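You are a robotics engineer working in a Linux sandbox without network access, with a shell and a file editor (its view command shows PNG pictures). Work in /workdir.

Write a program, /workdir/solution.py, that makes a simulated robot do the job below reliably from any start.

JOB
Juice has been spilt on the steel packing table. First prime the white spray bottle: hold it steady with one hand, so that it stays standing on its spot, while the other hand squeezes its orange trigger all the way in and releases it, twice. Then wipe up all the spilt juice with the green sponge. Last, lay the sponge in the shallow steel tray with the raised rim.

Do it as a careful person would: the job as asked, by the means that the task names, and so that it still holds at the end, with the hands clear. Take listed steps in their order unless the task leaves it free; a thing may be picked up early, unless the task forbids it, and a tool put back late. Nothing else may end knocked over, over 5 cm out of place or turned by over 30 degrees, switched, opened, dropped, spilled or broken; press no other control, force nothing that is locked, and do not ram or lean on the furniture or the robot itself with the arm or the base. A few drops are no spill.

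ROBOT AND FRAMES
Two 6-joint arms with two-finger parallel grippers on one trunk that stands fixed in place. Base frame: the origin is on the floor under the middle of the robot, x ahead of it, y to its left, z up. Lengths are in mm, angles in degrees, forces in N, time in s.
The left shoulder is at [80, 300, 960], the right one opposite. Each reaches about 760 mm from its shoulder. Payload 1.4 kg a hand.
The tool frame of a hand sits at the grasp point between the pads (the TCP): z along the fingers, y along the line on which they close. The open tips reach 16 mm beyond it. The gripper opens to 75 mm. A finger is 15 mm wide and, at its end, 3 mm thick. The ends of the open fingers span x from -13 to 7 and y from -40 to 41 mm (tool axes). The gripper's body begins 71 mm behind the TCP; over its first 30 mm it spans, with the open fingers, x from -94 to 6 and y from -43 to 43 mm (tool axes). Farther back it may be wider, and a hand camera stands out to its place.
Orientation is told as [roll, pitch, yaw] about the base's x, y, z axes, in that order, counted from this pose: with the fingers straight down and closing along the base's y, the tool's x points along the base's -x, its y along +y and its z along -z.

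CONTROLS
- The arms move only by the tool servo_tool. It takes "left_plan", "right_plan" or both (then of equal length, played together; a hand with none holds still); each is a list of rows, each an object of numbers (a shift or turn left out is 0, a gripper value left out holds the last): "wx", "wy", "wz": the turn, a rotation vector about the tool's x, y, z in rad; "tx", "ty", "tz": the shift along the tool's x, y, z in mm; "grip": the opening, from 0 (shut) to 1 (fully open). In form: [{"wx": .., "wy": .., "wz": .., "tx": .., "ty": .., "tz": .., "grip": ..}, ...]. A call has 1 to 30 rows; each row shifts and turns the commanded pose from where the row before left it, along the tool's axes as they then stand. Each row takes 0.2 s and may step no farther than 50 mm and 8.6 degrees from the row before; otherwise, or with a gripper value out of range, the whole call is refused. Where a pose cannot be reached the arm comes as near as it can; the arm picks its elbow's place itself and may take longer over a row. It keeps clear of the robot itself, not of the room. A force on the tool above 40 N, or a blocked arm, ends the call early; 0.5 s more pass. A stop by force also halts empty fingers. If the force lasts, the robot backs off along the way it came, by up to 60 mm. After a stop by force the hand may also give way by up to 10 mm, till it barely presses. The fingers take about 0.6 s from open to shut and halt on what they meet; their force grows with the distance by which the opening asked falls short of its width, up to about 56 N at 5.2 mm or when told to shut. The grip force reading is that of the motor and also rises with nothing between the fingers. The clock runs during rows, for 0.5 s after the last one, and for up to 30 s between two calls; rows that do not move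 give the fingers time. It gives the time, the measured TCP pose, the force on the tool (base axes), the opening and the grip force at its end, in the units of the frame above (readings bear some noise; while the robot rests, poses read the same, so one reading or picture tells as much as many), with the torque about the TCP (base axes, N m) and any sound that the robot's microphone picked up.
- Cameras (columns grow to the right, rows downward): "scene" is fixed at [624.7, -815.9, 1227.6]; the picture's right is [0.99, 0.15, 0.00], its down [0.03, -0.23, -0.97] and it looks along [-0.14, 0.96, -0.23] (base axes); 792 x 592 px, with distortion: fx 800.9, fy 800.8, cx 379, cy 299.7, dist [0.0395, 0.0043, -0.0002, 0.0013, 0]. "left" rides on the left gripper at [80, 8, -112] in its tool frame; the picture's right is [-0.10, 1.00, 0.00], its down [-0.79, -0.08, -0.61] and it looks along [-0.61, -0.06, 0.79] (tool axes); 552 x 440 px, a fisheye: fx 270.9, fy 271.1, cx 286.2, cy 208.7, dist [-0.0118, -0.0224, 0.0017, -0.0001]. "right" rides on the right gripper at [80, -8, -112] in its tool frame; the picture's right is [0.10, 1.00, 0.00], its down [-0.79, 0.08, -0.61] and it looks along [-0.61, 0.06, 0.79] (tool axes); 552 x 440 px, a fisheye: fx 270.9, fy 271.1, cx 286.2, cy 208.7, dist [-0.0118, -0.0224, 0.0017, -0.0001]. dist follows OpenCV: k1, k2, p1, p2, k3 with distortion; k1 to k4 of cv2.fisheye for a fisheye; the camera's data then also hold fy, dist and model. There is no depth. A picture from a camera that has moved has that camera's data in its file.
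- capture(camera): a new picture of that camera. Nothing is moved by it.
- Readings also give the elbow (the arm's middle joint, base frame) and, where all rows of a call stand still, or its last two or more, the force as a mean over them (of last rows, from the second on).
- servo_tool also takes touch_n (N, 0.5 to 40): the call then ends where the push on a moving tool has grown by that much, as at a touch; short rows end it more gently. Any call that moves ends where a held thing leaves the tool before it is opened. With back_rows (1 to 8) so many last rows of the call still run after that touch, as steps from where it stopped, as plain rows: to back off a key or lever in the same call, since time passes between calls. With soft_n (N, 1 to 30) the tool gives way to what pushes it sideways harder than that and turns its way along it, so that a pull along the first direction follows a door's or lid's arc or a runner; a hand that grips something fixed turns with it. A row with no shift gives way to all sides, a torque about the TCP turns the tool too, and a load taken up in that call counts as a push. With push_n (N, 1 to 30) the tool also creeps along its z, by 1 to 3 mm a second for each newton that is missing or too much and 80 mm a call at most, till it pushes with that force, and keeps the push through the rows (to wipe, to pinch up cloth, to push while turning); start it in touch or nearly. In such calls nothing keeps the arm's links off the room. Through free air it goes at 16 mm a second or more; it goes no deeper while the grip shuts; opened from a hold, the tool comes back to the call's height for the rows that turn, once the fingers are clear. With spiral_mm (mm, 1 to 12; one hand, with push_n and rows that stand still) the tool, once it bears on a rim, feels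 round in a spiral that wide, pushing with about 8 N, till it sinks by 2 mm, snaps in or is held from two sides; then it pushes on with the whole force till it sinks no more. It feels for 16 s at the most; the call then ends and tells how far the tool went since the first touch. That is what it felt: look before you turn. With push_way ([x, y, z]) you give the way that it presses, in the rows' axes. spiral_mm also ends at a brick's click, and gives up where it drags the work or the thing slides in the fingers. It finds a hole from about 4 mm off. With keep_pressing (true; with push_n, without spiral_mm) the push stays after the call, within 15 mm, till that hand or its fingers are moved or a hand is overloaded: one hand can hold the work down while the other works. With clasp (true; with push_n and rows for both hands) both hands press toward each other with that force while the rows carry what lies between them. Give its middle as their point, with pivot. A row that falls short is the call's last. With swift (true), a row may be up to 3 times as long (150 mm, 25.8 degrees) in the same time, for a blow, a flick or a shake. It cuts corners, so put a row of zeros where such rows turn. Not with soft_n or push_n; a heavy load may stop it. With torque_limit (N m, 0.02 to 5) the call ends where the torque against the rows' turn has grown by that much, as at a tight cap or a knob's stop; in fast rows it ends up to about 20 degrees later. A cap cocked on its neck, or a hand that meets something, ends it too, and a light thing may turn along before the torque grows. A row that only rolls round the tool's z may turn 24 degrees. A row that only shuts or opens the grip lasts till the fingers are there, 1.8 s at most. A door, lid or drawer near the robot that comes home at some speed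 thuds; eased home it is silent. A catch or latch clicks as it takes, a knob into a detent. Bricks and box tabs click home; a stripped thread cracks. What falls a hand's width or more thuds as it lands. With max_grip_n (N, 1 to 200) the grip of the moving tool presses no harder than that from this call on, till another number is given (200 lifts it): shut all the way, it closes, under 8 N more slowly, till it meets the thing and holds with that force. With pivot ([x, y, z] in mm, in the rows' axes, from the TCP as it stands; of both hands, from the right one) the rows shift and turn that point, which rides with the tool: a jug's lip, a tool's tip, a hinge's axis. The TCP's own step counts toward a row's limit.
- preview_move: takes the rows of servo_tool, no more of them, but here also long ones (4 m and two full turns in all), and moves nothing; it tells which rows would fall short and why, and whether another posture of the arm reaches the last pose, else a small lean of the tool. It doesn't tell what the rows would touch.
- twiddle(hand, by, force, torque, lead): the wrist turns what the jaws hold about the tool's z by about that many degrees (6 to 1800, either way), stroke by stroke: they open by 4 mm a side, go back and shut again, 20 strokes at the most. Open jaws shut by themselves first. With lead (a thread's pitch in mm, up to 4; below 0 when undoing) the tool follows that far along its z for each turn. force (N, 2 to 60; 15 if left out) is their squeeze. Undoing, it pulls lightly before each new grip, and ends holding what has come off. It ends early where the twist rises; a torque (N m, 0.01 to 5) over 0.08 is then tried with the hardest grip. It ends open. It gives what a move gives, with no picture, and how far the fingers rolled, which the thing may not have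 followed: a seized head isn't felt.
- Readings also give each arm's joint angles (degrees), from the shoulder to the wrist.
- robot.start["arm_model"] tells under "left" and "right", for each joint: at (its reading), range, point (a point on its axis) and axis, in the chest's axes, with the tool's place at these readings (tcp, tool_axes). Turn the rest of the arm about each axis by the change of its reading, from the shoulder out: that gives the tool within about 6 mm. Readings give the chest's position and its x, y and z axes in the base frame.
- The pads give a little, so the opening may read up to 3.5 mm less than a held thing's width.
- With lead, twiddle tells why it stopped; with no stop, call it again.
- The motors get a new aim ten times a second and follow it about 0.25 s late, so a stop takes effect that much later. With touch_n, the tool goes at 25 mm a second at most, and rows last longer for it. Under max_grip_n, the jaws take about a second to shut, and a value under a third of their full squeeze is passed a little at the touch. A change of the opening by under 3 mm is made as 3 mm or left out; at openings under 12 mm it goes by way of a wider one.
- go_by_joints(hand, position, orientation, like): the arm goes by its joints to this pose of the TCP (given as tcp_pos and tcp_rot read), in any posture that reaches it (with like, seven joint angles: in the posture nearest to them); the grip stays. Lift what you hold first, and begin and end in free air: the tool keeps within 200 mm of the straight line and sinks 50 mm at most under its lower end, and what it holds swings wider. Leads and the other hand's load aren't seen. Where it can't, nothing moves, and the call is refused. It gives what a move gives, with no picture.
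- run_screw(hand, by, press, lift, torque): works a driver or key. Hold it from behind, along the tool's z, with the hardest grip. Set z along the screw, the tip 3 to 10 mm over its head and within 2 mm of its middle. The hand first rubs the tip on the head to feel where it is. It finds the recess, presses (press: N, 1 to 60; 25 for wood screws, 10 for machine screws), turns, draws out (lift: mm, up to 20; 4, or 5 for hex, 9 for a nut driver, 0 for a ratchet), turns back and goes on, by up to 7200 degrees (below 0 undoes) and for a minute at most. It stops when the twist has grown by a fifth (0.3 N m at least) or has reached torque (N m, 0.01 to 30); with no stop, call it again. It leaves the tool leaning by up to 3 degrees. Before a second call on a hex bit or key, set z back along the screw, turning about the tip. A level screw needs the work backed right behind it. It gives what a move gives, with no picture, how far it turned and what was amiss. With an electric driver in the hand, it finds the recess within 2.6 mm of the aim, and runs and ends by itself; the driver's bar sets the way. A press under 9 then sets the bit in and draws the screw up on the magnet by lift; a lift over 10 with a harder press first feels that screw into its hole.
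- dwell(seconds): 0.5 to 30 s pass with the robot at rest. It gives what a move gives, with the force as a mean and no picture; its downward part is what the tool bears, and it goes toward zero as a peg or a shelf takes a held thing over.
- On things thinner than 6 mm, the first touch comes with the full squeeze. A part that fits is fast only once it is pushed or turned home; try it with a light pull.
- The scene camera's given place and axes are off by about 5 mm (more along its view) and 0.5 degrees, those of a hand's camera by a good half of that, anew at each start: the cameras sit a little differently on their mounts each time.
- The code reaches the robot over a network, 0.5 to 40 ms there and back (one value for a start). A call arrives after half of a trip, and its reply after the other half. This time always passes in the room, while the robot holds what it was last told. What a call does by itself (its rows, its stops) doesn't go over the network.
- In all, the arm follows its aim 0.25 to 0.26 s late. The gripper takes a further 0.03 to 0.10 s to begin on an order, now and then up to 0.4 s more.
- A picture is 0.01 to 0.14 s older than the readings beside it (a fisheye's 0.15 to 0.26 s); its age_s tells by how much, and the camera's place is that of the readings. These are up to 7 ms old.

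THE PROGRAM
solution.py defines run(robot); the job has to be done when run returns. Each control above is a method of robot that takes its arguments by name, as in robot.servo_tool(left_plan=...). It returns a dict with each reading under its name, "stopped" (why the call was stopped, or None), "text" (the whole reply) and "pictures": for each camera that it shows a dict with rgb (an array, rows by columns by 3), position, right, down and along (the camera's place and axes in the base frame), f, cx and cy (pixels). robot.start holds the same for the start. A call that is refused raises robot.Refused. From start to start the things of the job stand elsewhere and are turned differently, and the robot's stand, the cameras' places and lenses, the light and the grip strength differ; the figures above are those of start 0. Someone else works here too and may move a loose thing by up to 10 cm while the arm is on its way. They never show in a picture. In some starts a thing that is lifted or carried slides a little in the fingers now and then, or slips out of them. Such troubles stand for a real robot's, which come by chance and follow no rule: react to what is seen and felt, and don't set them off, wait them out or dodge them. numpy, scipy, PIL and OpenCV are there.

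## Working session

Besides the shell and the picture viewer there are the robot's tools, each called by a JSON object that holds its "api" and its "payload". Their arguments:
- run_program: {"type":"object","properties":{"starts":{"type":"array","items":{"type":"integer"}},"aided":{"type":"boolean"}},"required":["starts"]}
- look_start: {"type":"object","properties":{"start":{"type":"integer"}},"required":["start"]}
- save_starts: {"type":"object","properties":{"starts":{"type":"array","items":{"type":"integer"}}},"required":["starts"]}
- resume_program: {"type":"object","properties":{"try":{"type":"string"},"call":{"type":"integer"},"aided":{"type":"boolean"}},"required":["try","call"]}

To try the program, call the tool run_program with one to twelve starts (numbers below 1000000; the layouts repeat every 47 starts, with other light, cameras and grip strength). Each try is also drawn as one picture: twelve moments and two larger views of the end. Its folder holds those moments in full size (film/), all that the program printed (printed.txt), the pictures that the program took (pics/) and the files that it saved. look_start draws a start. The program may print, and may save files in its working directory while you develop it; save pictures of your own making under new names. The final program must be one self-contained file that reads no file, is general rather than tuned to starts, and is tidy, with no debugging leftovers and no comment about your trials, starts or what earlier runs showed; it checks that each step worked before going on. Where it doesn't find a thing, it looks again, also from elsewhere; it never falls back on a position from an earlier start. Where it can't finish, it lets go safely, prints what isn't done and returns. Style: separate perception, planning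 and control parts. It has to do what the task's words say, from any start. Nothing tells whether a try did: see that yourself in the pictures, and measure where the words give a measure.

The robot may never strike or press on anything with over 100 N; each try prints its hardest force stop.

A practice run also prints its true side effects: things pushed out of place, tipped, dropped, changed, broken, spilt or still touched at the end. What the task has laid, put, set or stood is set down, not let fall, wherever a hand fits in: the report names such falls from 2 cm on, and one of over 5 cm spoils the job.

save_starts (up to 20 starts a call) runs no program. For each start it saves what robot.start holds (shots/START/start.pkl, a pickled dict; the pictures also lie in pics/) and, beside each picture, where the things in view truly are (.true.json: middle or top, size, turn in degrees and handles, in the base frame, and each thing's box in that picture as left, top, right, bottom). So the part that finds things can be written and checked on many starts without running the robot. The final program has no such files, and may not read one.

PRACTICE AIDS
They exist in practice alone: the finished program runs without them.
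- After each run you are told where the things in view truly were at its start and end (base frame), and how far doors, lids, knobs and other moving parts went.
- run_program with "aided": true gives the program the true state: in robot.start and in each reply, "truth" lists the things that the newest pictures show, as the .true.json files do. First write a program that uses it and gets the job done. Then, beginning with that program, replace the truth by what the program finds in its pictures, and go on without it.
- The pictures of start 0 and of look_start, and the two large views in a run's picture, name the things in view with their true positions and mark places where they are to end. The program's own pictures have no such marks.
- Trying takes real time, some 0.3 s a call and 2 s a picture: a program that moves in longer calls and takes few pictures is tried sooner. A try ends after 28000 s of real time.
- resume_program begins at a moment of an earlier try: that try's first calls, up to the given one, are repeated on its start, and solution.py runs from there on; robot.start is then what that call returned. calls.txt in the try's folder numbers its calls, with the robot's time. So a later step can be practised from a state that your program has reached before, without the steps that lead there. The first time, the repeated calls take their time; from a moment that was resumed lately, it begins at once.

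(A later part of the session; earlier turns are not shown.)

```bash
    """Poses of a load that lead from start to goal at their height, with the load and the arm clear of all."""
    shares = np.linspace(0, 1, 21)
    line = np.array([between(start, goal, share) for share in shares])
    bulges = np.array([np.interp(shares, np.linspace(0, 1, 5), knots) for knots in np.eye(5)[1:4]]).T

    def paths(u):
        x, y, yaw = np.moveaxis(bulges @ u.reshape(-1, 3, 3) * (110, 110, 50), -1, 0)
        turns = upright(0, 0, 0, yaw.ravel()).reshape(*yaw.shape, 4, 4)
        return shift(x, y) @ line @ turns

    def cost(u):
        along = scene.load_cost(load, paths(u)[:, 1:-1])
        return along.max(1) + along.mean(1) + 3 * np.abs(u).sum(1)

    best = np.zeros(9)
    if cost(best[None])[0] > 2 * scene.load_cost(load, line[[0, -1]]).max() + 2:
        best = evolve(cost, random.normal(0, 0.3, (300, 9)).clip(-1, 1), random)[0]
    if cost(best[None])[0] >= PROHIBITIVE:
        raise Setback(f"there is no clear way for the {load.name}")
    return list(paths(best[None])[0])
''').replace("clear of all; None if there are none.","clear of all.")
s=s.replace('''PROHIBITIVE = 100.0
''','''PROHIBITIVE = 100.0
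STANDOFF = 85.0
LEEWAYS = ((0, 0), (8, 28), (25, 50), (200, 90))
LANE_WIDTH = 45.0
SPONGE_GRIP = 33.0
''',1)
s=s.replace('''class Field:''','''class Setback(Exception):
    """A step cannot go on as things stand."""


class Field:''',1)
s=s.replace("for attempt in range(400):","for attempt in range(400 if at_ends[1] > 4 else 0):")
s=s.replace("def find_way(scene, hand, start, goal, opening, other_arm):","def find_way(scene, hand, start, goal, other_arm, random):").replace("        balls = arm_balls(hand, joints, opening)\n        return np.minimum(scene.clearance(balls), ball","        balls = arm_balls(hand, joints, FULL_OPENING)\n        return np.minimum(scene.clearance(balls), ball").replace("    at_ends = margin(ends)\n    random = np.random.default_rng(0)\n","    at_ends = margin(ends)\n")
open('/workdir/src/e_plan.py','w').write(s)

s=open('/workdir/src/b_shapes.py').read()
import re
s=re.sub(r"BOTTLE_SKIN = .*\n","",s)
s=re.sub(r"TRAY = \[.*\n",'''TRAY = [block("light", side * np.array(corner), TRAY_SIZE * (side / 2, side / 2, 1))
        for corner in ((91, -81, 0), (-106, 66, 0)) for side in (-1, 1)]
''',s)
s=s.replace("TRAY_SIZE = np.array([212.0, 162.0, 22.0])","TRAY_SIZE, TRAY_FLOOR = np.array([212.0, 162.0, 22.0]), 2.0")
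s=s.replace('''29.2)), 3)]
''','''29.2)), 3)]

# Points on the surfaces of the things that are carried.
SKIN = {"bottle": np.vstack([bottle_section(z, 12) for z in (5, 30, 60, 95, 120, 145, 165, 180, 195)]
                            + [oval(z, COLLAR_RADIUS, COLLAR_RADIUS, count=12) for z in (207, 224)]
                            + [lattice((-40, -20, 0, 20, 45), (-12, 12), (235, 268))]
                            + [lattice((46,), (-7, 7), (199, 210, 222)), lattice((-38,), (-12, 12), (225,))]),
        "sponge": lattice(np.linspace(-0.5, 0.5, 7), np.linspace(-0.5, 0.5, 5), (0, 1)) * SPONGE_SIZE}
''')
open('/workdir/src/b_shapes.py','w').write(s)

s=open('/workdir/src/d_find.py').read()
lat='''def lattice(*axes):
    return np.stack(np.meshgrid(*axes), -1).reshape(-1, len(axes)).astype(float)


'''
s=s.replace(lat,'')
s=s.replace('''# ----- keeping track''','''def search_spill(view):
    """The points of the largest orange patch that has bare steel all round it."""
    grid = table_grid(2.0)
    orange, light = colour_at(view, "orange", grid), colour_at(view, "light", grid)
    patches = ndimage.label(orange > 0.28)[0]
    sizes = np.bincount(patches.ravel())[1:]
    for label in np.argsort(-sizes)[:(sizes > 100).sum()] + 1:
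        patch = patches == label
        away = ndimage.distance_transform_edt(~patch)
        ring = (away > 3) & (away < 8)
        steel = (np.abs(orange[ring]) < 0.22) & (np.abs(light[ring] - np.median(light[patch]) + 0.25) < 0.45)
        if steel.mean() > 0.85 and 0.33 < np.median(orange[patch]) < 0.7:
            return grid[patch]
    return np.zeros((0, 3))


def juice_near(view, spill, screens):
    """The points on or near the spill where the picture shows juice, and which of the spill's it shows."""
    grid = table_grid(2.0)
    covered = view.hidden.copy()
    for part, frame in screens:
        cv2.fillConvexPoly(covered, cv2.convexHull(view.project(apply(frame, part.corners)).astype(np.int32)), 1)
    covered = cv2.dilate(covered, np.ones((7, 7), np.uint8))
    shown, shown_spill = (sample(covered, view.project(points), cv2.INTER_NEAREST, 1) == 0 for points in (grid, spill))
    pixels = view.project(grid)
    rises = []
    for colour, zero in (("orange", -0.5), ("light", 3.8)):
        level = sample(view.colours[colour], pixels)
        rises.append(level - zero - cv2.medianBlur(np.uint8(np.clip((level - zero) * 150, 0, 255)), 21) / 150)
    wet = shown & ((sample(view.colours["orange"], pixels) > 0.33) | (rises[0] > 0.07) & (rises[1] > -0.02))
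    points = grid[ndimage.binary_opening(wet, np.ones((2, 2)))]
    return points[cdist(points, spill[::3]).min(1) < 14], shown_spill


# ----- keeping track''')
s=s.replace("kept = math.exp(-np.linalg.norm(joints - self.last_look.get(hand, joints)) ** 1.5)","kept = math.exp(-np.linalg.norm(joints - self.last_look.get(hand, joints)))").replace("1.005 - kept","1.02 - kept")
s=s.replace('''    def update(self, misfit''','''    def move(self, name, frame, spread):
        """Takes a thing to have been moved to frame, give or take spread (mm and degrees)."""
        own = self.PLACE[name]
        self.state[own] = *frame[:2, 3], bearing(frame[:3, 0])
        self.covariance[own, own] += spread ** 2 * np.eye(3)

    def update(self, misfit''')
s=s.replace('''        self.mounts = {hand: [] for hand in HANDS}
''','''        self.mounts = {hand: [] for hand in HANDS}
        self.spill = np.zeros((0, 3))
''')
s=s.replace("return shape.rating(sighting) > self.GOOD and self.estimate.observe","return shape.rating(sighting) > self.FAIR and self.estimate.observe").replace("    GOOD = 0.58","    FAIR, GOOD = 0.4, 0.58")
s=s.replace('''    def find(self, name, views):
        """Looks for a thing anywhere in the pictures, which have to agree; tells whether it was found."""
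        shape, screens = SHAPES[name], self.screens(name)
        choices = []
        for view in views:
            view.frame = view.camera()
''','''    def find(self, name, views):
        """Looks for a thing anywhere in the pictures; tells whether it was found."""
        for view in views:
            view.frame = view.camera()
        return {"tray": self.find_tray, "spill": self.find_spill}.get(name, partial(self.find_shape, name))(views)

    def find_tray(self, views):
        support, frame = max(map(search_tray, views), key=lambda entry: entry[0])
        LOG("tray", support, frame[:2, 3], bearing(frame[:3, 0]))
        if support > 0.42:
            self.estimate.put("tray", frame)
        return support > 0.42

    def find_spill(self, views):
        for points in sorted(map(search_spill, views), key=len, reverse=True):
            if len(points) and all(np.mean(colour_at(view, "orange", points) < 0.2) < 0.4 for view in views):
                self.spill = points
                LOG("spill", len(points), points.min(0), points.max(0))
                return True
        return False

    def find_shape(self, name, views):
        shape, screens = SHAPES[name], self.screens(name)
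        choices = []
''')
open('/workdir/src/d_find.py','w').write(s)
s=open('/workdir/src/a_geometry.py').read()
s=s.replace("def shift(",lat+"def shift(")
open('/workdir/src/a_geometry.py','w').write(s)
s=open('/workdir/src/c_vision.py').read()
s=s.replace('''            "juice": (red - blue) / (red + 20),\n''','')
s=s.replace("    matched = np.bincount(owner, weight * (np.abs(error - slope @ step) < 1.0), len(parts))","    close = np.abs(error - slope @ step) < np.maximum(0.8 * np.linalg.norm(rate, axis=1), 1.0)\n    matched = np.bincount(owner, weight * close, len(parts))")
open('/workdir/src/c_vision.py','w').write(s)

s=open('/workdir/src/f_control.py').read()
s=s.replace('''class Halt(Exception):
    """A step cannot be finished."""


''','')
a=s.index('    def settle(')
s=s[:a]+'''    def settle(self, hand, tool):
        """Moves straight to a true pose and makes up for what the soft joints fall short. The last
        millimetres are left to the wrist, which sticks the least."""
        for _ in range(6):
            here = self.tool(hand)
            error = (inverse(here) @ tool)[:3, 3]
            if abs(error[2]) > 2.5 or math.hypot(*error[:2]) > 6 or gap(here, tool)[1] > 3:
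                target = tool
            elif math.hypot(*error[:2]) > 1:
                joints = solve(hand, here)[0]
                rate = slope(lambda q: forward(hand, q)[0][:3, 3], joints)[:, 3:5]
                joints[3:5] += np.linalg.lstsq(rate, here[:3, :3] @ error, rcond=None)[0]
                target = forward(hand, joints)[0]
            else:
                break
            if not self.follow(hand, [target], 12):
                break
        if gap(self.tool(hand), tool)[0] > 5:
            raise Setback(f"the {hand} hand did not get to where it was sent")

    def nudge(self, hand, vector, step=12.0):
        """Shifts a hand's aim; against something firm, that changes how hard it presses."""
        return self.follow(hand, [shift(*vector) @ self.tool(hand)], step)

    def grip(self, hand, opening, force=200):
        self.servo(hand, [self.read_pose(hand)] * 2, [opening] * 2, max_grip_n=force)
        return self.opening(hand)

    def grip_force(self, hand):
        return self.readings[hand + "_finger_force"]
'''
open('/workdir/src/f_control.py','w').write(s)
s=open('/workdir/src/d_find.py').read()
a=s.index('    @staticmethod\n    def slope(');b=s.index('    def offsets(')
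s=s[:a]+s[b:]
s=s.replace("drift = self.slope(","drift = slope(").replace("slope = self.slope(lambda state","rate = slope(lambda state").replace("np.diag(slope @ self.covariance @ slope.T)","np.diag(rate @ self.covariance @ rate.T)")
s=s.replace("value, slope = misfit(self.state), self.slope(misfit, self.state)","value, rate = misfit(self.state), slope(misfit, self.state)").replace("np.linalg.inv(slope @ self.covariance @ slope.T + noise)","np.linalg.inv(rate @ self.covariance @ rate.T + noise)").replace("self.covariance @ slope.T @ weight","self.covariance @ rate.T @ weight").replace("gain @ slope @ self.covariance","gain @ rate @ self.covariance")
open('/workdir/src/d_find.py','w').write(s)
s=open('/workdir/src/a_geometry.py').read()
a=s.index('def straight(');b=s.index('def forward(')
s=s[:a]+'''def slope(function, point):
    value = function(point)
    return np.column_stack([(function(point + step) - value) / 1e-5 for step in 1e-5 * np.eye(len(point))])


'''+s[b:]
open('/workdir/src/a_geometry.py','w').write(s)
E
cat > src/g_job.py <<'E'


# Poses for the left and the right hand from which to look, in the order in which they are tried.
TABLE_VIEWS = [(pose(aim(-25, 58), (370, 150, 1120)), pose(aim(10, 58), (370, -190, 1120))),
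               (pose(aim(-45, 62), (340, 90, 1120)), pose(aim(30, 64), (330, -230, 1120))),
               (pose(aim(-5, 66), (310, 210, 1110)), pose(aim(-12, 50), (390, -120, 1150)))]
BOTTLE_VIEWS = [(pose(aim(-10, 22), (360, 220, 1150)), pose(aim(40, 22), (340, -100, 1150))),
                (pose(aim(-35, 26), (380, 350, 1170)), pose(aim(20, 26), (330, 0, 1190))),
                (pose(aim(-30, 15), (330, 120, 1130)), pose(aim(45, 15), (380, -230, 1130)))]


class Worker:
    """Looks round, and takes hold of things, moves them and lets go of them."""

    def __init__(self, robot):
        self.arms = Arms(robot)
        self.eyes, self.estimate = Eyes(self.arms), self.arms.estimate
        self.random = np.random.default_rng(0)
        self.loads, self.ways_out = {}, {}

    def scene(self):
        return Scene({name: self.estimate.place(name) for name in self.estimate.known},
                     {hand: self.estimate.offsets(hand).copy() for hand in HANDS}, self.eyes.spill)

    def raise_hands(self):
        for hand in HANDS:
            tool = self.arms.tool(hand)
            if tool[2, 3] < TABLE_Z + 100:
                self.arms.follow(hand, [pose(aim(bearing(-tool[:3, 0]), 85), (*tool[:2, 3], TABLE_Z + 115))])

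    def travel(self, hand, tool):
        here = self.arms.tool(hand)
        if max(gap(here, tool)) < 12:
            return
        way = find_way(self.scene(), hand, solve(hand, here)[0], solve(hand, tool)[0],
                       self.arms.balls(OTHER[hand]), self.random)
        if not self.arms.follow(hand, way):
            raise Setback(f"the {hand} hand was stopped on its way")

    def look_from(self, tools):
        for hand, tool in zip(HANDS, tools):
            with suppress(Setback):
                self.travel(hand, tool)
        return [self.eyes.look(hand) for hand in HANDS]

    def survey(self, names, vantages):
        """Looks from one pair of poses after the other until all the named things are found."""
        for tools in vantages:
            views = self.look_from(tools)
            if "sealer" in self.estimate.known:
                for view in views:
                    self.eyes.track("sealer", view)
            else:
                self.eyes.find("sealer", views)
            names = [name for name in names if not self.eyes.find(name, views)]
            if not names:
                return views
        raise Setback("not found: " + ", ".join(names))

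    def confirm(self, hand, name):
        """Makes sure with a hand's camera that a thing still stands where it was seen."""
        expected, view = self.estimate.place(name), self.eyes.look(hand)
        if not (self.eyes.track(name, view) or self.eyes.find(name, [view])):
            raise Setback(f"the {name} is not where it was")
        if max(gap(expected, self.estimate.place(name))) > 12:
            raise Setback(f"the {name} has moved")

    def close_in(self, hand, name, stages):
        """Takes the open hand through poses in a thing's frame, looking at the thing at each."""
        self.travel(hand, self.estimate.place(name) @ stages[0])
        self.confirm(hand, name)
        self.ways_out[hand] = self.estimate.place(name) @ stages[0]
        for stage in stages[1:]:
            self.arms.settle(hand, self.estimate.place(name) @ stage)
            self.confirm(hand, name)
            self.arms.settle(hand, self.estimate.place(name) @ stage)

    def load_pose(self, load):
        return self.arms.tool(load.hand) @ inverse(load.grasp)

    def check_hold(self, load):
        if self.arms.grip_force(load.hand) < 2.5 or self.arms.opening(load.hand) < load.opening - 12:
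            del self.loads[load.hand]
            raise Setback(f"the {load.name} is not in the hand")

    def let_go(self, hand):
        """Lowers what the hand holds until it rests on something, opens the hand and backs away."""
        load = self.loads.pop(hand, None)
        if load:
            height = self.load_pose(load)[2, 3] - TABLE_Z
            if height > 4:
                self.arms.nudge(hand, -height * UP, 6)
            self.estimate.move(load.name, self.load_pose(load), 5)
        if self.arms.opening(hand) < FULL_OPENING - 2:
            self.arms.grip(hand, FULL_OPENING)
        if hand in self.ways_out:
            self.arms.follow(hand, [self.ways_out.pop(hand)], 12)


class Primer:
    """Primes the bottle with both hands."""

    HOLD_FORCE, CARRY_FORCE, LIFT = 15, 30, 7.0

    def __init__(self, worker):
        self.worker, self.arms, self.estimate = worker, worker.arms, worker.estimate
        self.spot, self.squeezes = None, 0

    def close_in(self, hand, grasp):
        self.worker.close_in(hand, "bottle", [grasp.tool @ shift(z=-back) for back in (STANDOFF, 40, 0)])

    def take_hold(self, hand, hold, force):
        self.close_in(hand, hold)
        bottle = self.estimate.place("bottle")
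        if self.spot is None:
            self.spot = bottle
        load = Load("bottle", hand, inverse(bottle) @ self.arms.tool(hand), hold.width)
        self.arms.grip(hand, hold.width + 12)
        if abs(self.arms.grip(hand, 0, force) - hold.width) > 9:
            raise Setback("the hand has not closed on the bottle")
        LOG("hold", hold.width, self.arms.opening(hand), self.arms.grip_force(hand))
        self.estimate.move("bottle", bottle, 2.5)
        self.worker.loads[hand] = load
        return load

    def move_bottle(self, load, goal):
        """Takes the bottle to goal, barely off the table, and stands it there."""
        worker, lift = self.worker, shift(z=self.LIFT)
        start = self.estimate.place("bottle")
        path = find_carry(worker.scene(), load, lift @ start, lift @ goal, worker.random)
        for frame in path[::2 if gap(start, goal)[0] > 50 else 10] + [goal]:
            self.arms.settle(load.hand, frame @ load.grasp)
            worker.ways_out[load.hand] = frame @ load.grasp @ shift(z=-STANDOFF)
            self.estimate.move("bottle", frame, 1.5)
            worker.check_hold(load)

    def squeeze(self, hand, grasp):
        """One squeeze and release. The hand follows the trigger, so that the finger behind the collar stays put."""
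        arms, bottle = self.arms, self.estimate.place("bottle")
        start = arms.tool(hand)
        backward = start[:3, 1] * -np.sign(start[:3, 1] @ bottle[:3, 0])
        openings = np.arange(grasp.width, 32, -4.0)
        moved = 0.0
        for opening, step in zip(openings, [0.0] + [2.0] * len(openings)):
            arms.servo(hand, [shift(*step * backward) @ arms.read_pose(hand)], [opening])
            moved += step
            LOG("squeeze", opening, arms.opening(hand), arms.grip_force(hand))
            if arms.grip_force(hand) > 22:
                break
        width = arms.grip(hand, 0, 45)
        LOG("squeezed", width, arms.grip_force(hand))
        self.worker.eyes.look(hand)
        here = arms.read_pose(hand)
        shares = np.linspace(0.2, 1, 5)
        arms.servo(hand, [shift(*-moved * share * backward) @ here for share in shares], width + 4 + 2 * moved * shares)
        arms.grip(hand, FULL_OPENING)
        if not 2 * COLLAR_RADIUS + 1 < width < grasp.width - 8:
            raise Setback("the trigger has not gone all the way in")
        self.squeezes += 1

    def prime(self):
        worker = self.worker
        worker.survey(["bottle"], BOTTLE_VIEWS)
        if self.squeezes < 2:
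            plan = plan_priming(worker.scene(), worker.random)
            LOG("plan", plan.cost, plan.holder, plan.hold.tool[:3, 3], plan.squeeze * 10, difference(plan.stand, pose()) * [1, 1, 1, 57, 57, 57])
            moves, hand = max(gap(plan.stand, pose())) > 1, OTHER[plan.holder]
            load = self.take_hold(plan.holder, plan.hold, self.CARRY_FORCE if moves else self.HOLD_FORCE)
            if moves:
                self.move_bottle(load, self.estimate.place("bottle") @ plan.stand)
            worker.travel(hand, self.estimate.place("bottle") @ one(squeeze_grasps, plan.squeeze).tool @ shift(z=-STANDOFF))
            worker.confirm(hand, "bottle")
            grasp = revise_squeeze(worker.scene(), hand, plan.squeeze, self.arms.balls(load.hand), worker.random)
            self.close_in(hand, grasp)
            while self.squeezes < 2:
                worker.check_hold(load)
                self.arms.settle(hand, self.estimate.place("bottle") @ grasp.tool)
                self.squeeze(hand, grasp)
                self.estimate.move("bottle", self.estimate.place("bottle"), 2)
                worker.confirm(hand, "bottle")
            worker.let_go(hand)
            worker.travel(hand, BOTTLE_VIEWS[0][HANDS.index(hand)])
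        elif self.astray():
            load = self.take_hold(*plan_hold(worker.scene(), self.spot, worker.random), self.CARRY_FORCE)
        else:
            return
        if self.astray():
            self.move_bottle(load, self.spot)
        worker.let_go(load.hand)
        worker.confirm(load.hand, "bottle")

    def astray(self):
        return max(gap(self.estimate.place("bottle"), self.spot)) > 10


class Wiper:
    """Wipes up the spill and puts the sponge away."""

    CARRY_HEIGHT, PRESS = 34.0, 12.0

    def __init__(self, worker):
        self.worker, self.arms, self.estimate = worker, worker.arms, worker.estimate
        self.wet, self.table = None, None

    def take_sponge(self, use):
        worker = self.worker
        load = plan_sponge_grasp(worker.scene(), use)
        LOG("sponge grasp", load.hand, load.grasp[:3, 2:].T.ravel())
        worker.close_in(load.hand, "sponge", [shift(z=height) @ load.grasp for height in (70, 36, 0)])
        self.arms.grip(load.hand, load.opening)
        LOG("sponge held", self.arms.opening(load.hand), self.arms.grip_force(load.hand))
        worker.loads[load.hand] = load
        worker.check_hold(load)
        return load

    def move_sponge(self, load, start, goal):
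        """Lifts the sponge a little, carries it over goal and lowers it there."""
        worker, lift = self.worker, shift(z=self.CARRY_HEIGHT)
        path = [frame @ load.grasp for frame in find_carry(worker.scene(), load, lift @ start, lift @ goal, worker.random)]
        self.arms.settle(load.hand, path[0])
        self.arms.follow(load.hand, path[1:], 15)
        worker.ways_out[load.hand] = shift(z=36) @ self.arms.tool(load.hand)
        worker.check_hold(load)
        self.arms.settle(load.hand, shift(z=8) @ goal @ load.grasp)
        worker.check_hold(load)
        self.arms.nudge(load.hand, -10 * UP, 5)

    def wipe_once(self):
        worker = self.worker
        load = self.take_sponge(partial(plan_strokes, self.wet))
        strokes, rest = plan_strokes(self.wet, worker.scene(), load)[1], plan_rest(worker.scene(), load, self.table)
        self.move_sponge(load, self.estimate.place("sponge"), strokes[0])
        self.arms.nudge(load.hand, -self.PRESS * UP, 6)
        sunk = shift(z=worker.load_pose(load)[2, 3] - TABLE_Z)
        LOG("pressed", sunk[2, 3], self.arms.readings[load.hand + "_ft_force"], len(strokes))
        self.arms.follow(load.hand, [sunk @ frame @ load.grasp for frame in strokes + strokes[::-1]], 10)
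        LOG("wiped", worker.load_pose(load)[:3, 3] - strokes[0][:3, 3], self.arms.readings[load.hand + "_ft_force"], self.arms.grip_force(load.hand))
        self.arms.nudge(load.hand, (self.PRESS + 10) * UP)
        worker.check_hold(load)
        self.move_sponge(load, strokes[0], rest)
        worker.let_go(load.hand)

    def inspect(self):
        """Finds sponge and tray anew, and what is left of the juice."""
        eyes = self.worker.eyes
        views = self.worker.survey(["sponge", "tray"], TABLE_VIEWS)
        screens = eyes.screens("spill") + [(part, self.estimate.place("tray")) for part in TRAY]
        juice, shown = zip(*(juice_near(view, eyes.spill, screens) for view in views))
        self.wet = np.vstack([*juice, eyes.spill[~np.any(shown, 0)]])
        LOG("inspect", [len(j) for j in juice], [round(s.mean(), 2) for s in shown], len(self.wet))
        if self.table is None:
            corners = [apply(frame, part.corners) for part, frame in screens if part.colour != "dark"]
            self.table = ConvexHull(np.vstack(corners + [eyes.spill])[:, :2])

    def sponge_in_tray(self):
        corners = apply(inverse(self.estimate.place("tray")) @ self.estimate.place("sponge"), SPONGE[0].corners)
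        return (np.abs(corners[:, :2]) < TRAY_SIZE[:2] / 2 - 10).all()

    def wipe(self):
        self.inspect()
        for _ in range(4):
            if not len(self.wet):
                return
            self.wipe_once()
            self.inspect()
        raise Setback("some juice will not come off")

    def put_away(self):
        worker = self.worker
        self.inspect()
        if not self.sponge_in_tray():
            load = self.take_sponge(plan_laying)
            self.move_sponge(load, self.estimate.place("sponge"), plan_laying(worker.scene(), load)[1])
            worker.let_go(load.hand)
            self.inspect()
        if not self.sponge_in_tray():
            raise Setback("the sponge does not lie in the tray")


def run(robot):
    worker = Worker(robot)
    primer, wiper = Primer(worker), Wiper(worker)
    steps = [("finding the things", partial(worker.survey, ["sponge", "tray", "spill"], TABLE_VIEWS)),
             ("priming the bottle", primer.prime),
             ("wiping up the juice", wiper.wipe),
             ("laying the sponge in the tray", wiper.put_away)]
    worker.raise_hands()
    for index, (title, step) in enumerate(steps):
        for _ in range(4):
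            try:
                step()
                break
            except (Setback, robot.Refused) as setback:
                print(f"{title}: {setback}")
                LOG("SETBACK", title, setback)
                for hand in sorted(HANDS, key=worker.loads.__contains__):
                    worker.let_go(hand)
        else:
            print("Not done: " + ", ".join(title for title, _ in steps[index:]))
            return
    print("Done.")
E
cat src/*.py dev/logger.py > solution.py; cd dev; cat > t9.py <<'E'
from lib import *
import time
from multiprocessing import Pool
def d(l): return '%s dip%d b%d'%(l.hand[0],round(-np.degrees(np.arcsin(l.grasp[2,2]))),abs(l.grasp[0,3]))
def job(s):
    G=truth(s);g=lattice(np.arange(-50,50,2),np.arange(-35,35,2),(0,));sp=G['sealer'][:3,3]+[-185,-42,0]+g[np.hypot(g[:,0]/52,g[:,1]/38)<1];sc=Scene(G,{h:np.zeros(6) for h in HANDS},sp);t=time.time();R=np.random.default_rng(0);o=str(s);up=shift(z=34)
    H=ConvexHull(np.vstack([apply(G[n],p.corners) for n,S in[('bottle',BOTTLE),('sponge',SPONGE),('sealer',SEALER[:3]),('tray',TRAY)] for p in S])[:,:2])
    try:
        l=plan_sponge_grasp(sc,partial(plan_strokes,sp));c,st=plan_strokes(sp,sc,l);o+=' %s strokes %.1f %d'%(d(l),c,len(st))
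        find_carry(sc,l,up@G['sponge'],up@st[0],R)
        r=plan_rest(sc,l,H);o+=' rest %s %d'%((r-G['sealer'])[:2,3],bearing(r[:3,0]));find_carry(sc,l,up@st[0],up@r,R);G['sponge']=r
        l=plan_sponge_grasp(sc,plan_laying);c,F=plan_laying(sc,l);o+=' %s lay %.1f %s'%(d(l),c,(F-G['tray'])[:2,3]);find_carry(sc,l,up@r,up@F,R)
    except Setback as e: o+=' !!'+str(e)
    return o+' %.0fs'%(time.time()-t)
if __name__=='__main__':
  for n in ('bottle','sponge','sealer','tray'):field(n)
  with Pool(2) as P:
    for o in P.imap(job,[int(a) for a in sys.argv[1:]] or range(47)):print(o,flush=True)
E
export OMP_NUM_THREADS=1 OPENBLAS_NUM_THREADS=1; python3 t9.py
```

```text
0 l dip45 b3 strokes 0.1 33 rest [-245.3   57.5] 32 r dip41 b3 lay 0.8 [0. 0.] 4s
1 l dip45 b3 strokes 0.8 28 rest [-245.3   57.5] 4 r dip41 b3 lay 0.8 [0. 0.] 4s
2 r dip50 b3 strokes 0.2 25 rest [-245.3   57.5] 24 r dip50 b3 lay 0.2 [0. 0.] 5s
3 l dip50 b3 strokes 0.1 30 rest [-245.3   57.5] -10 r dip41 b3 lay 0.8 [0. 0.] 5s
4 l dip57 b3 strokes 0.5 26 rest [-245.3   57.5] 30 r dip45 b3 lay 0.0 [0. 0.] 5s
5 l dip45 b13 strokes 3.3 24 rest [-285.3   37.5] 34 r dip41 b3 lay 0.8 [0. 0.] 3s
6 l dip45 b3 strokes 0.7 29 rest [-245.3   57.5] 4 r dip41 b3 lay 0.8 [0. 0.] 5s
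7 l dip50 b3 strokes 0.2 30 rest [-245.3   57.5] -10 r dip41 b3 lay 0.8 [0. 0.] 4s
8 l dip57 b3 strokes 0.0 32 rest [-245.3   57.5] 18 r dip45 b13 lay 0.2 [0. 0.] 4s
9 r dip45 b13 strokes 0.9 21 rest [-245.3   57.5] 22 r dip45 b3 lay 0.3 [0. 0.] 3s
10 l dip57 b3 strokes 0.1 33 rest [-245.3   57.5] 18 r dip45 b13 lay 0.3 [0. 0.] 4s
11 l dip45 b3 strokes 0.8 30 rest [-245.3   57.5] 4 r dip41 b3 lay 0.8 [0. 0.] 4s
12 l dip57 b3 strokes 0.2 27 rest [-245.3   57.5] -13 r dip45 b3 lay 0.0 [0. 0.] 5s
13 l dip45 b13 strokes 5.1 22 rest [-265.3   57.5] 18 r dip41 b3 lay 0.8 [0. 0.] 3s
14 l dip45 b3 strokes 0.4 21 rest [-285.3   37.5] 8 r dip45 b13 lay 0.4 [0. 0.] 5s
15 l dip45 b13 strokes 0.5 24 rest [-245.3   57.5] 4 r dip41 b3 lay 0.8 [0. 0.] 4s
16 l dip45 b3 strokes 0.7 24 rest [-265.3   57.5] 4 r dip45 b3 lay 0.4 [0. 0.] 6s
17 r dip50 b3 strokes 0.3 26 rest [-245.3   57.5] 24 r dip50 b3 lay 0.2 [0. 0.] 5s
18 r dip50 b3 strokes 0.0 32 rest [-245.3   57.5] 24 r dip50 b3 lay 0.2 [0. 0.] 4s
19 l dip45 b13 strokes 5.2 22 rest [-285.3   37.5] 6 r dip45 b13 lay 0.3 [0. 0.] 3s
20 l dip45 b3 strokes 1.1 23 rest [-245.3   57.5] 4 r dip41 b3 lay 0.8 [0. 0.] 4s
21 l dip45 b13 strokes 0.9 24 rest [-245.3   57.5] 4 r dip41 b3 lay 0.8 [0. 0.] 4s
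22 l dip45 b3 strokes 0.7 31 rest [-245.3   57.5] 4 r dip41 b3 lay 0.8 [0. 0.] 4s
23 l dip50 b3 strokes 0.5 24 rest [-245.3   57.5] -10 r dip41 b3 lay 0.8 [0. 0.] 4s
24 l dip45 b3 strokes 0.7 29 rest [-245.3   57.5] 4 r dip41 b3 lay 0.8 [0. 0.] 4s
25 l dip50 b3 strokes 0.2 24 rest [-245.3   57.5] -10 r dip41 b3 lay 0.8 [0. 0.] 5s
26 l dip45 b13 strokes 5.4 17 rest [-285.3   37.5] 6 r dip45 b13 lay 0.0 [0. 0.] 3s
27 l dip57 b3 strokes 0.8 24 rest [-245.3   57.5] 18 r dip45 b13 lay 0.0 [0. 0.] 5s
28 l dip50 b3 strokes 0.2 26 rest [-245.3   57.5] -10 r dip41 b3 lay 0.8 [0. 0.] 5s
29 r dip57 b3 strokes 0.0 29 rest [-245.3   57.5] 14 r dip57 b3 lay 0.1 [0. 0.] 7s
30 l dip45 b3 strokes 2.7 27 rest [-285.3   37.5] 34 r dip41 b3 lay 0.9 [0. 0.] 4s
31 r dip50 b3 strokes 0.1 29 rest [-245.3   57.5] 24 r dip50 b3 lay 0.2 [0. 0.] 4s
32 r dip50 b3 strokes 0.3 25 rest [-245.3   57.5] 24 r dip50 b3 lay 0.0 [0. 0.] 4s
33 l dip41 b13 strokes 5.4 15 rest [-305.3   -2.5] -17 r dip41 b3 lay 0.8 [0. 0.] 3s
34 l dip45 b3 strokes 0.0 33 rest [-245.3   57.5] 32 r dip41 b3 lay 0.8 [0. 0.] 3s
35 l dip45 b13 strokes 1.0 23 rest [-245.3   57.5] 4 r dip41 b3 lay 0.8 [0. 0.] 5s
36 r dip57 b3 strokes 0.0 33 rest [-245.3   57.5] 14 r dip57 b3 lay 0.2 [0. 0.] 6s
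37 r dip50 b3 strokes 0.5 24 rest [-245.3   57.5] 24 r dip50 b3 lay 0.7 [-10.   -0.7] 6s
38 l dip50 b3 strokes 0.0 30 rest [-245.3   57.5] -10 r dip41 b3 lay 0.8 [0. 0.] 4s
39 l dip45 b3 strokes 0.0 32 rest [-245.3   57.5] 32 r dip41 b3 lay 0.8 [0. 0.] 4s
40 l dip50 b3 strokes 0.1 29 rest [-305.3   -2.5] -34 l dip41 b13 lay 3.9 [-12.    7.5] 4s
41 l dip45 b3 strokes 0.1 26 rest [-285.3   37.5] 8 r dip45 b13 lay 0.2 [0. 0.] 3s
42 l dip45 b3 strokes 0.8 30 rest [-245.3   57.5] 4 r dip41 b3 lay 0.8 [0. 0.] 4s
43 r dip50 b3 strokes 0.1 31 rest [-245.3   57.5] 24 r dip50 b3 lay 0.2 [0. 0.] 4s
44 l dip45 b3 strokes 0.7 28 rest [-305.3   -2.5] -31 !!no hand can take the sponge to where it is needed 4s
45 l dip45 b3 strokes 0.8 26 rest [-245.3   57.5] 4 r dip41 b3 lay 0.8 [0. 0.] 4s
46 l dip45 b3 strokes 1.5 19 rest [-245.3   57.5] 4 r dip41 b3 lay 0.8 [0. 0.] 4s
```

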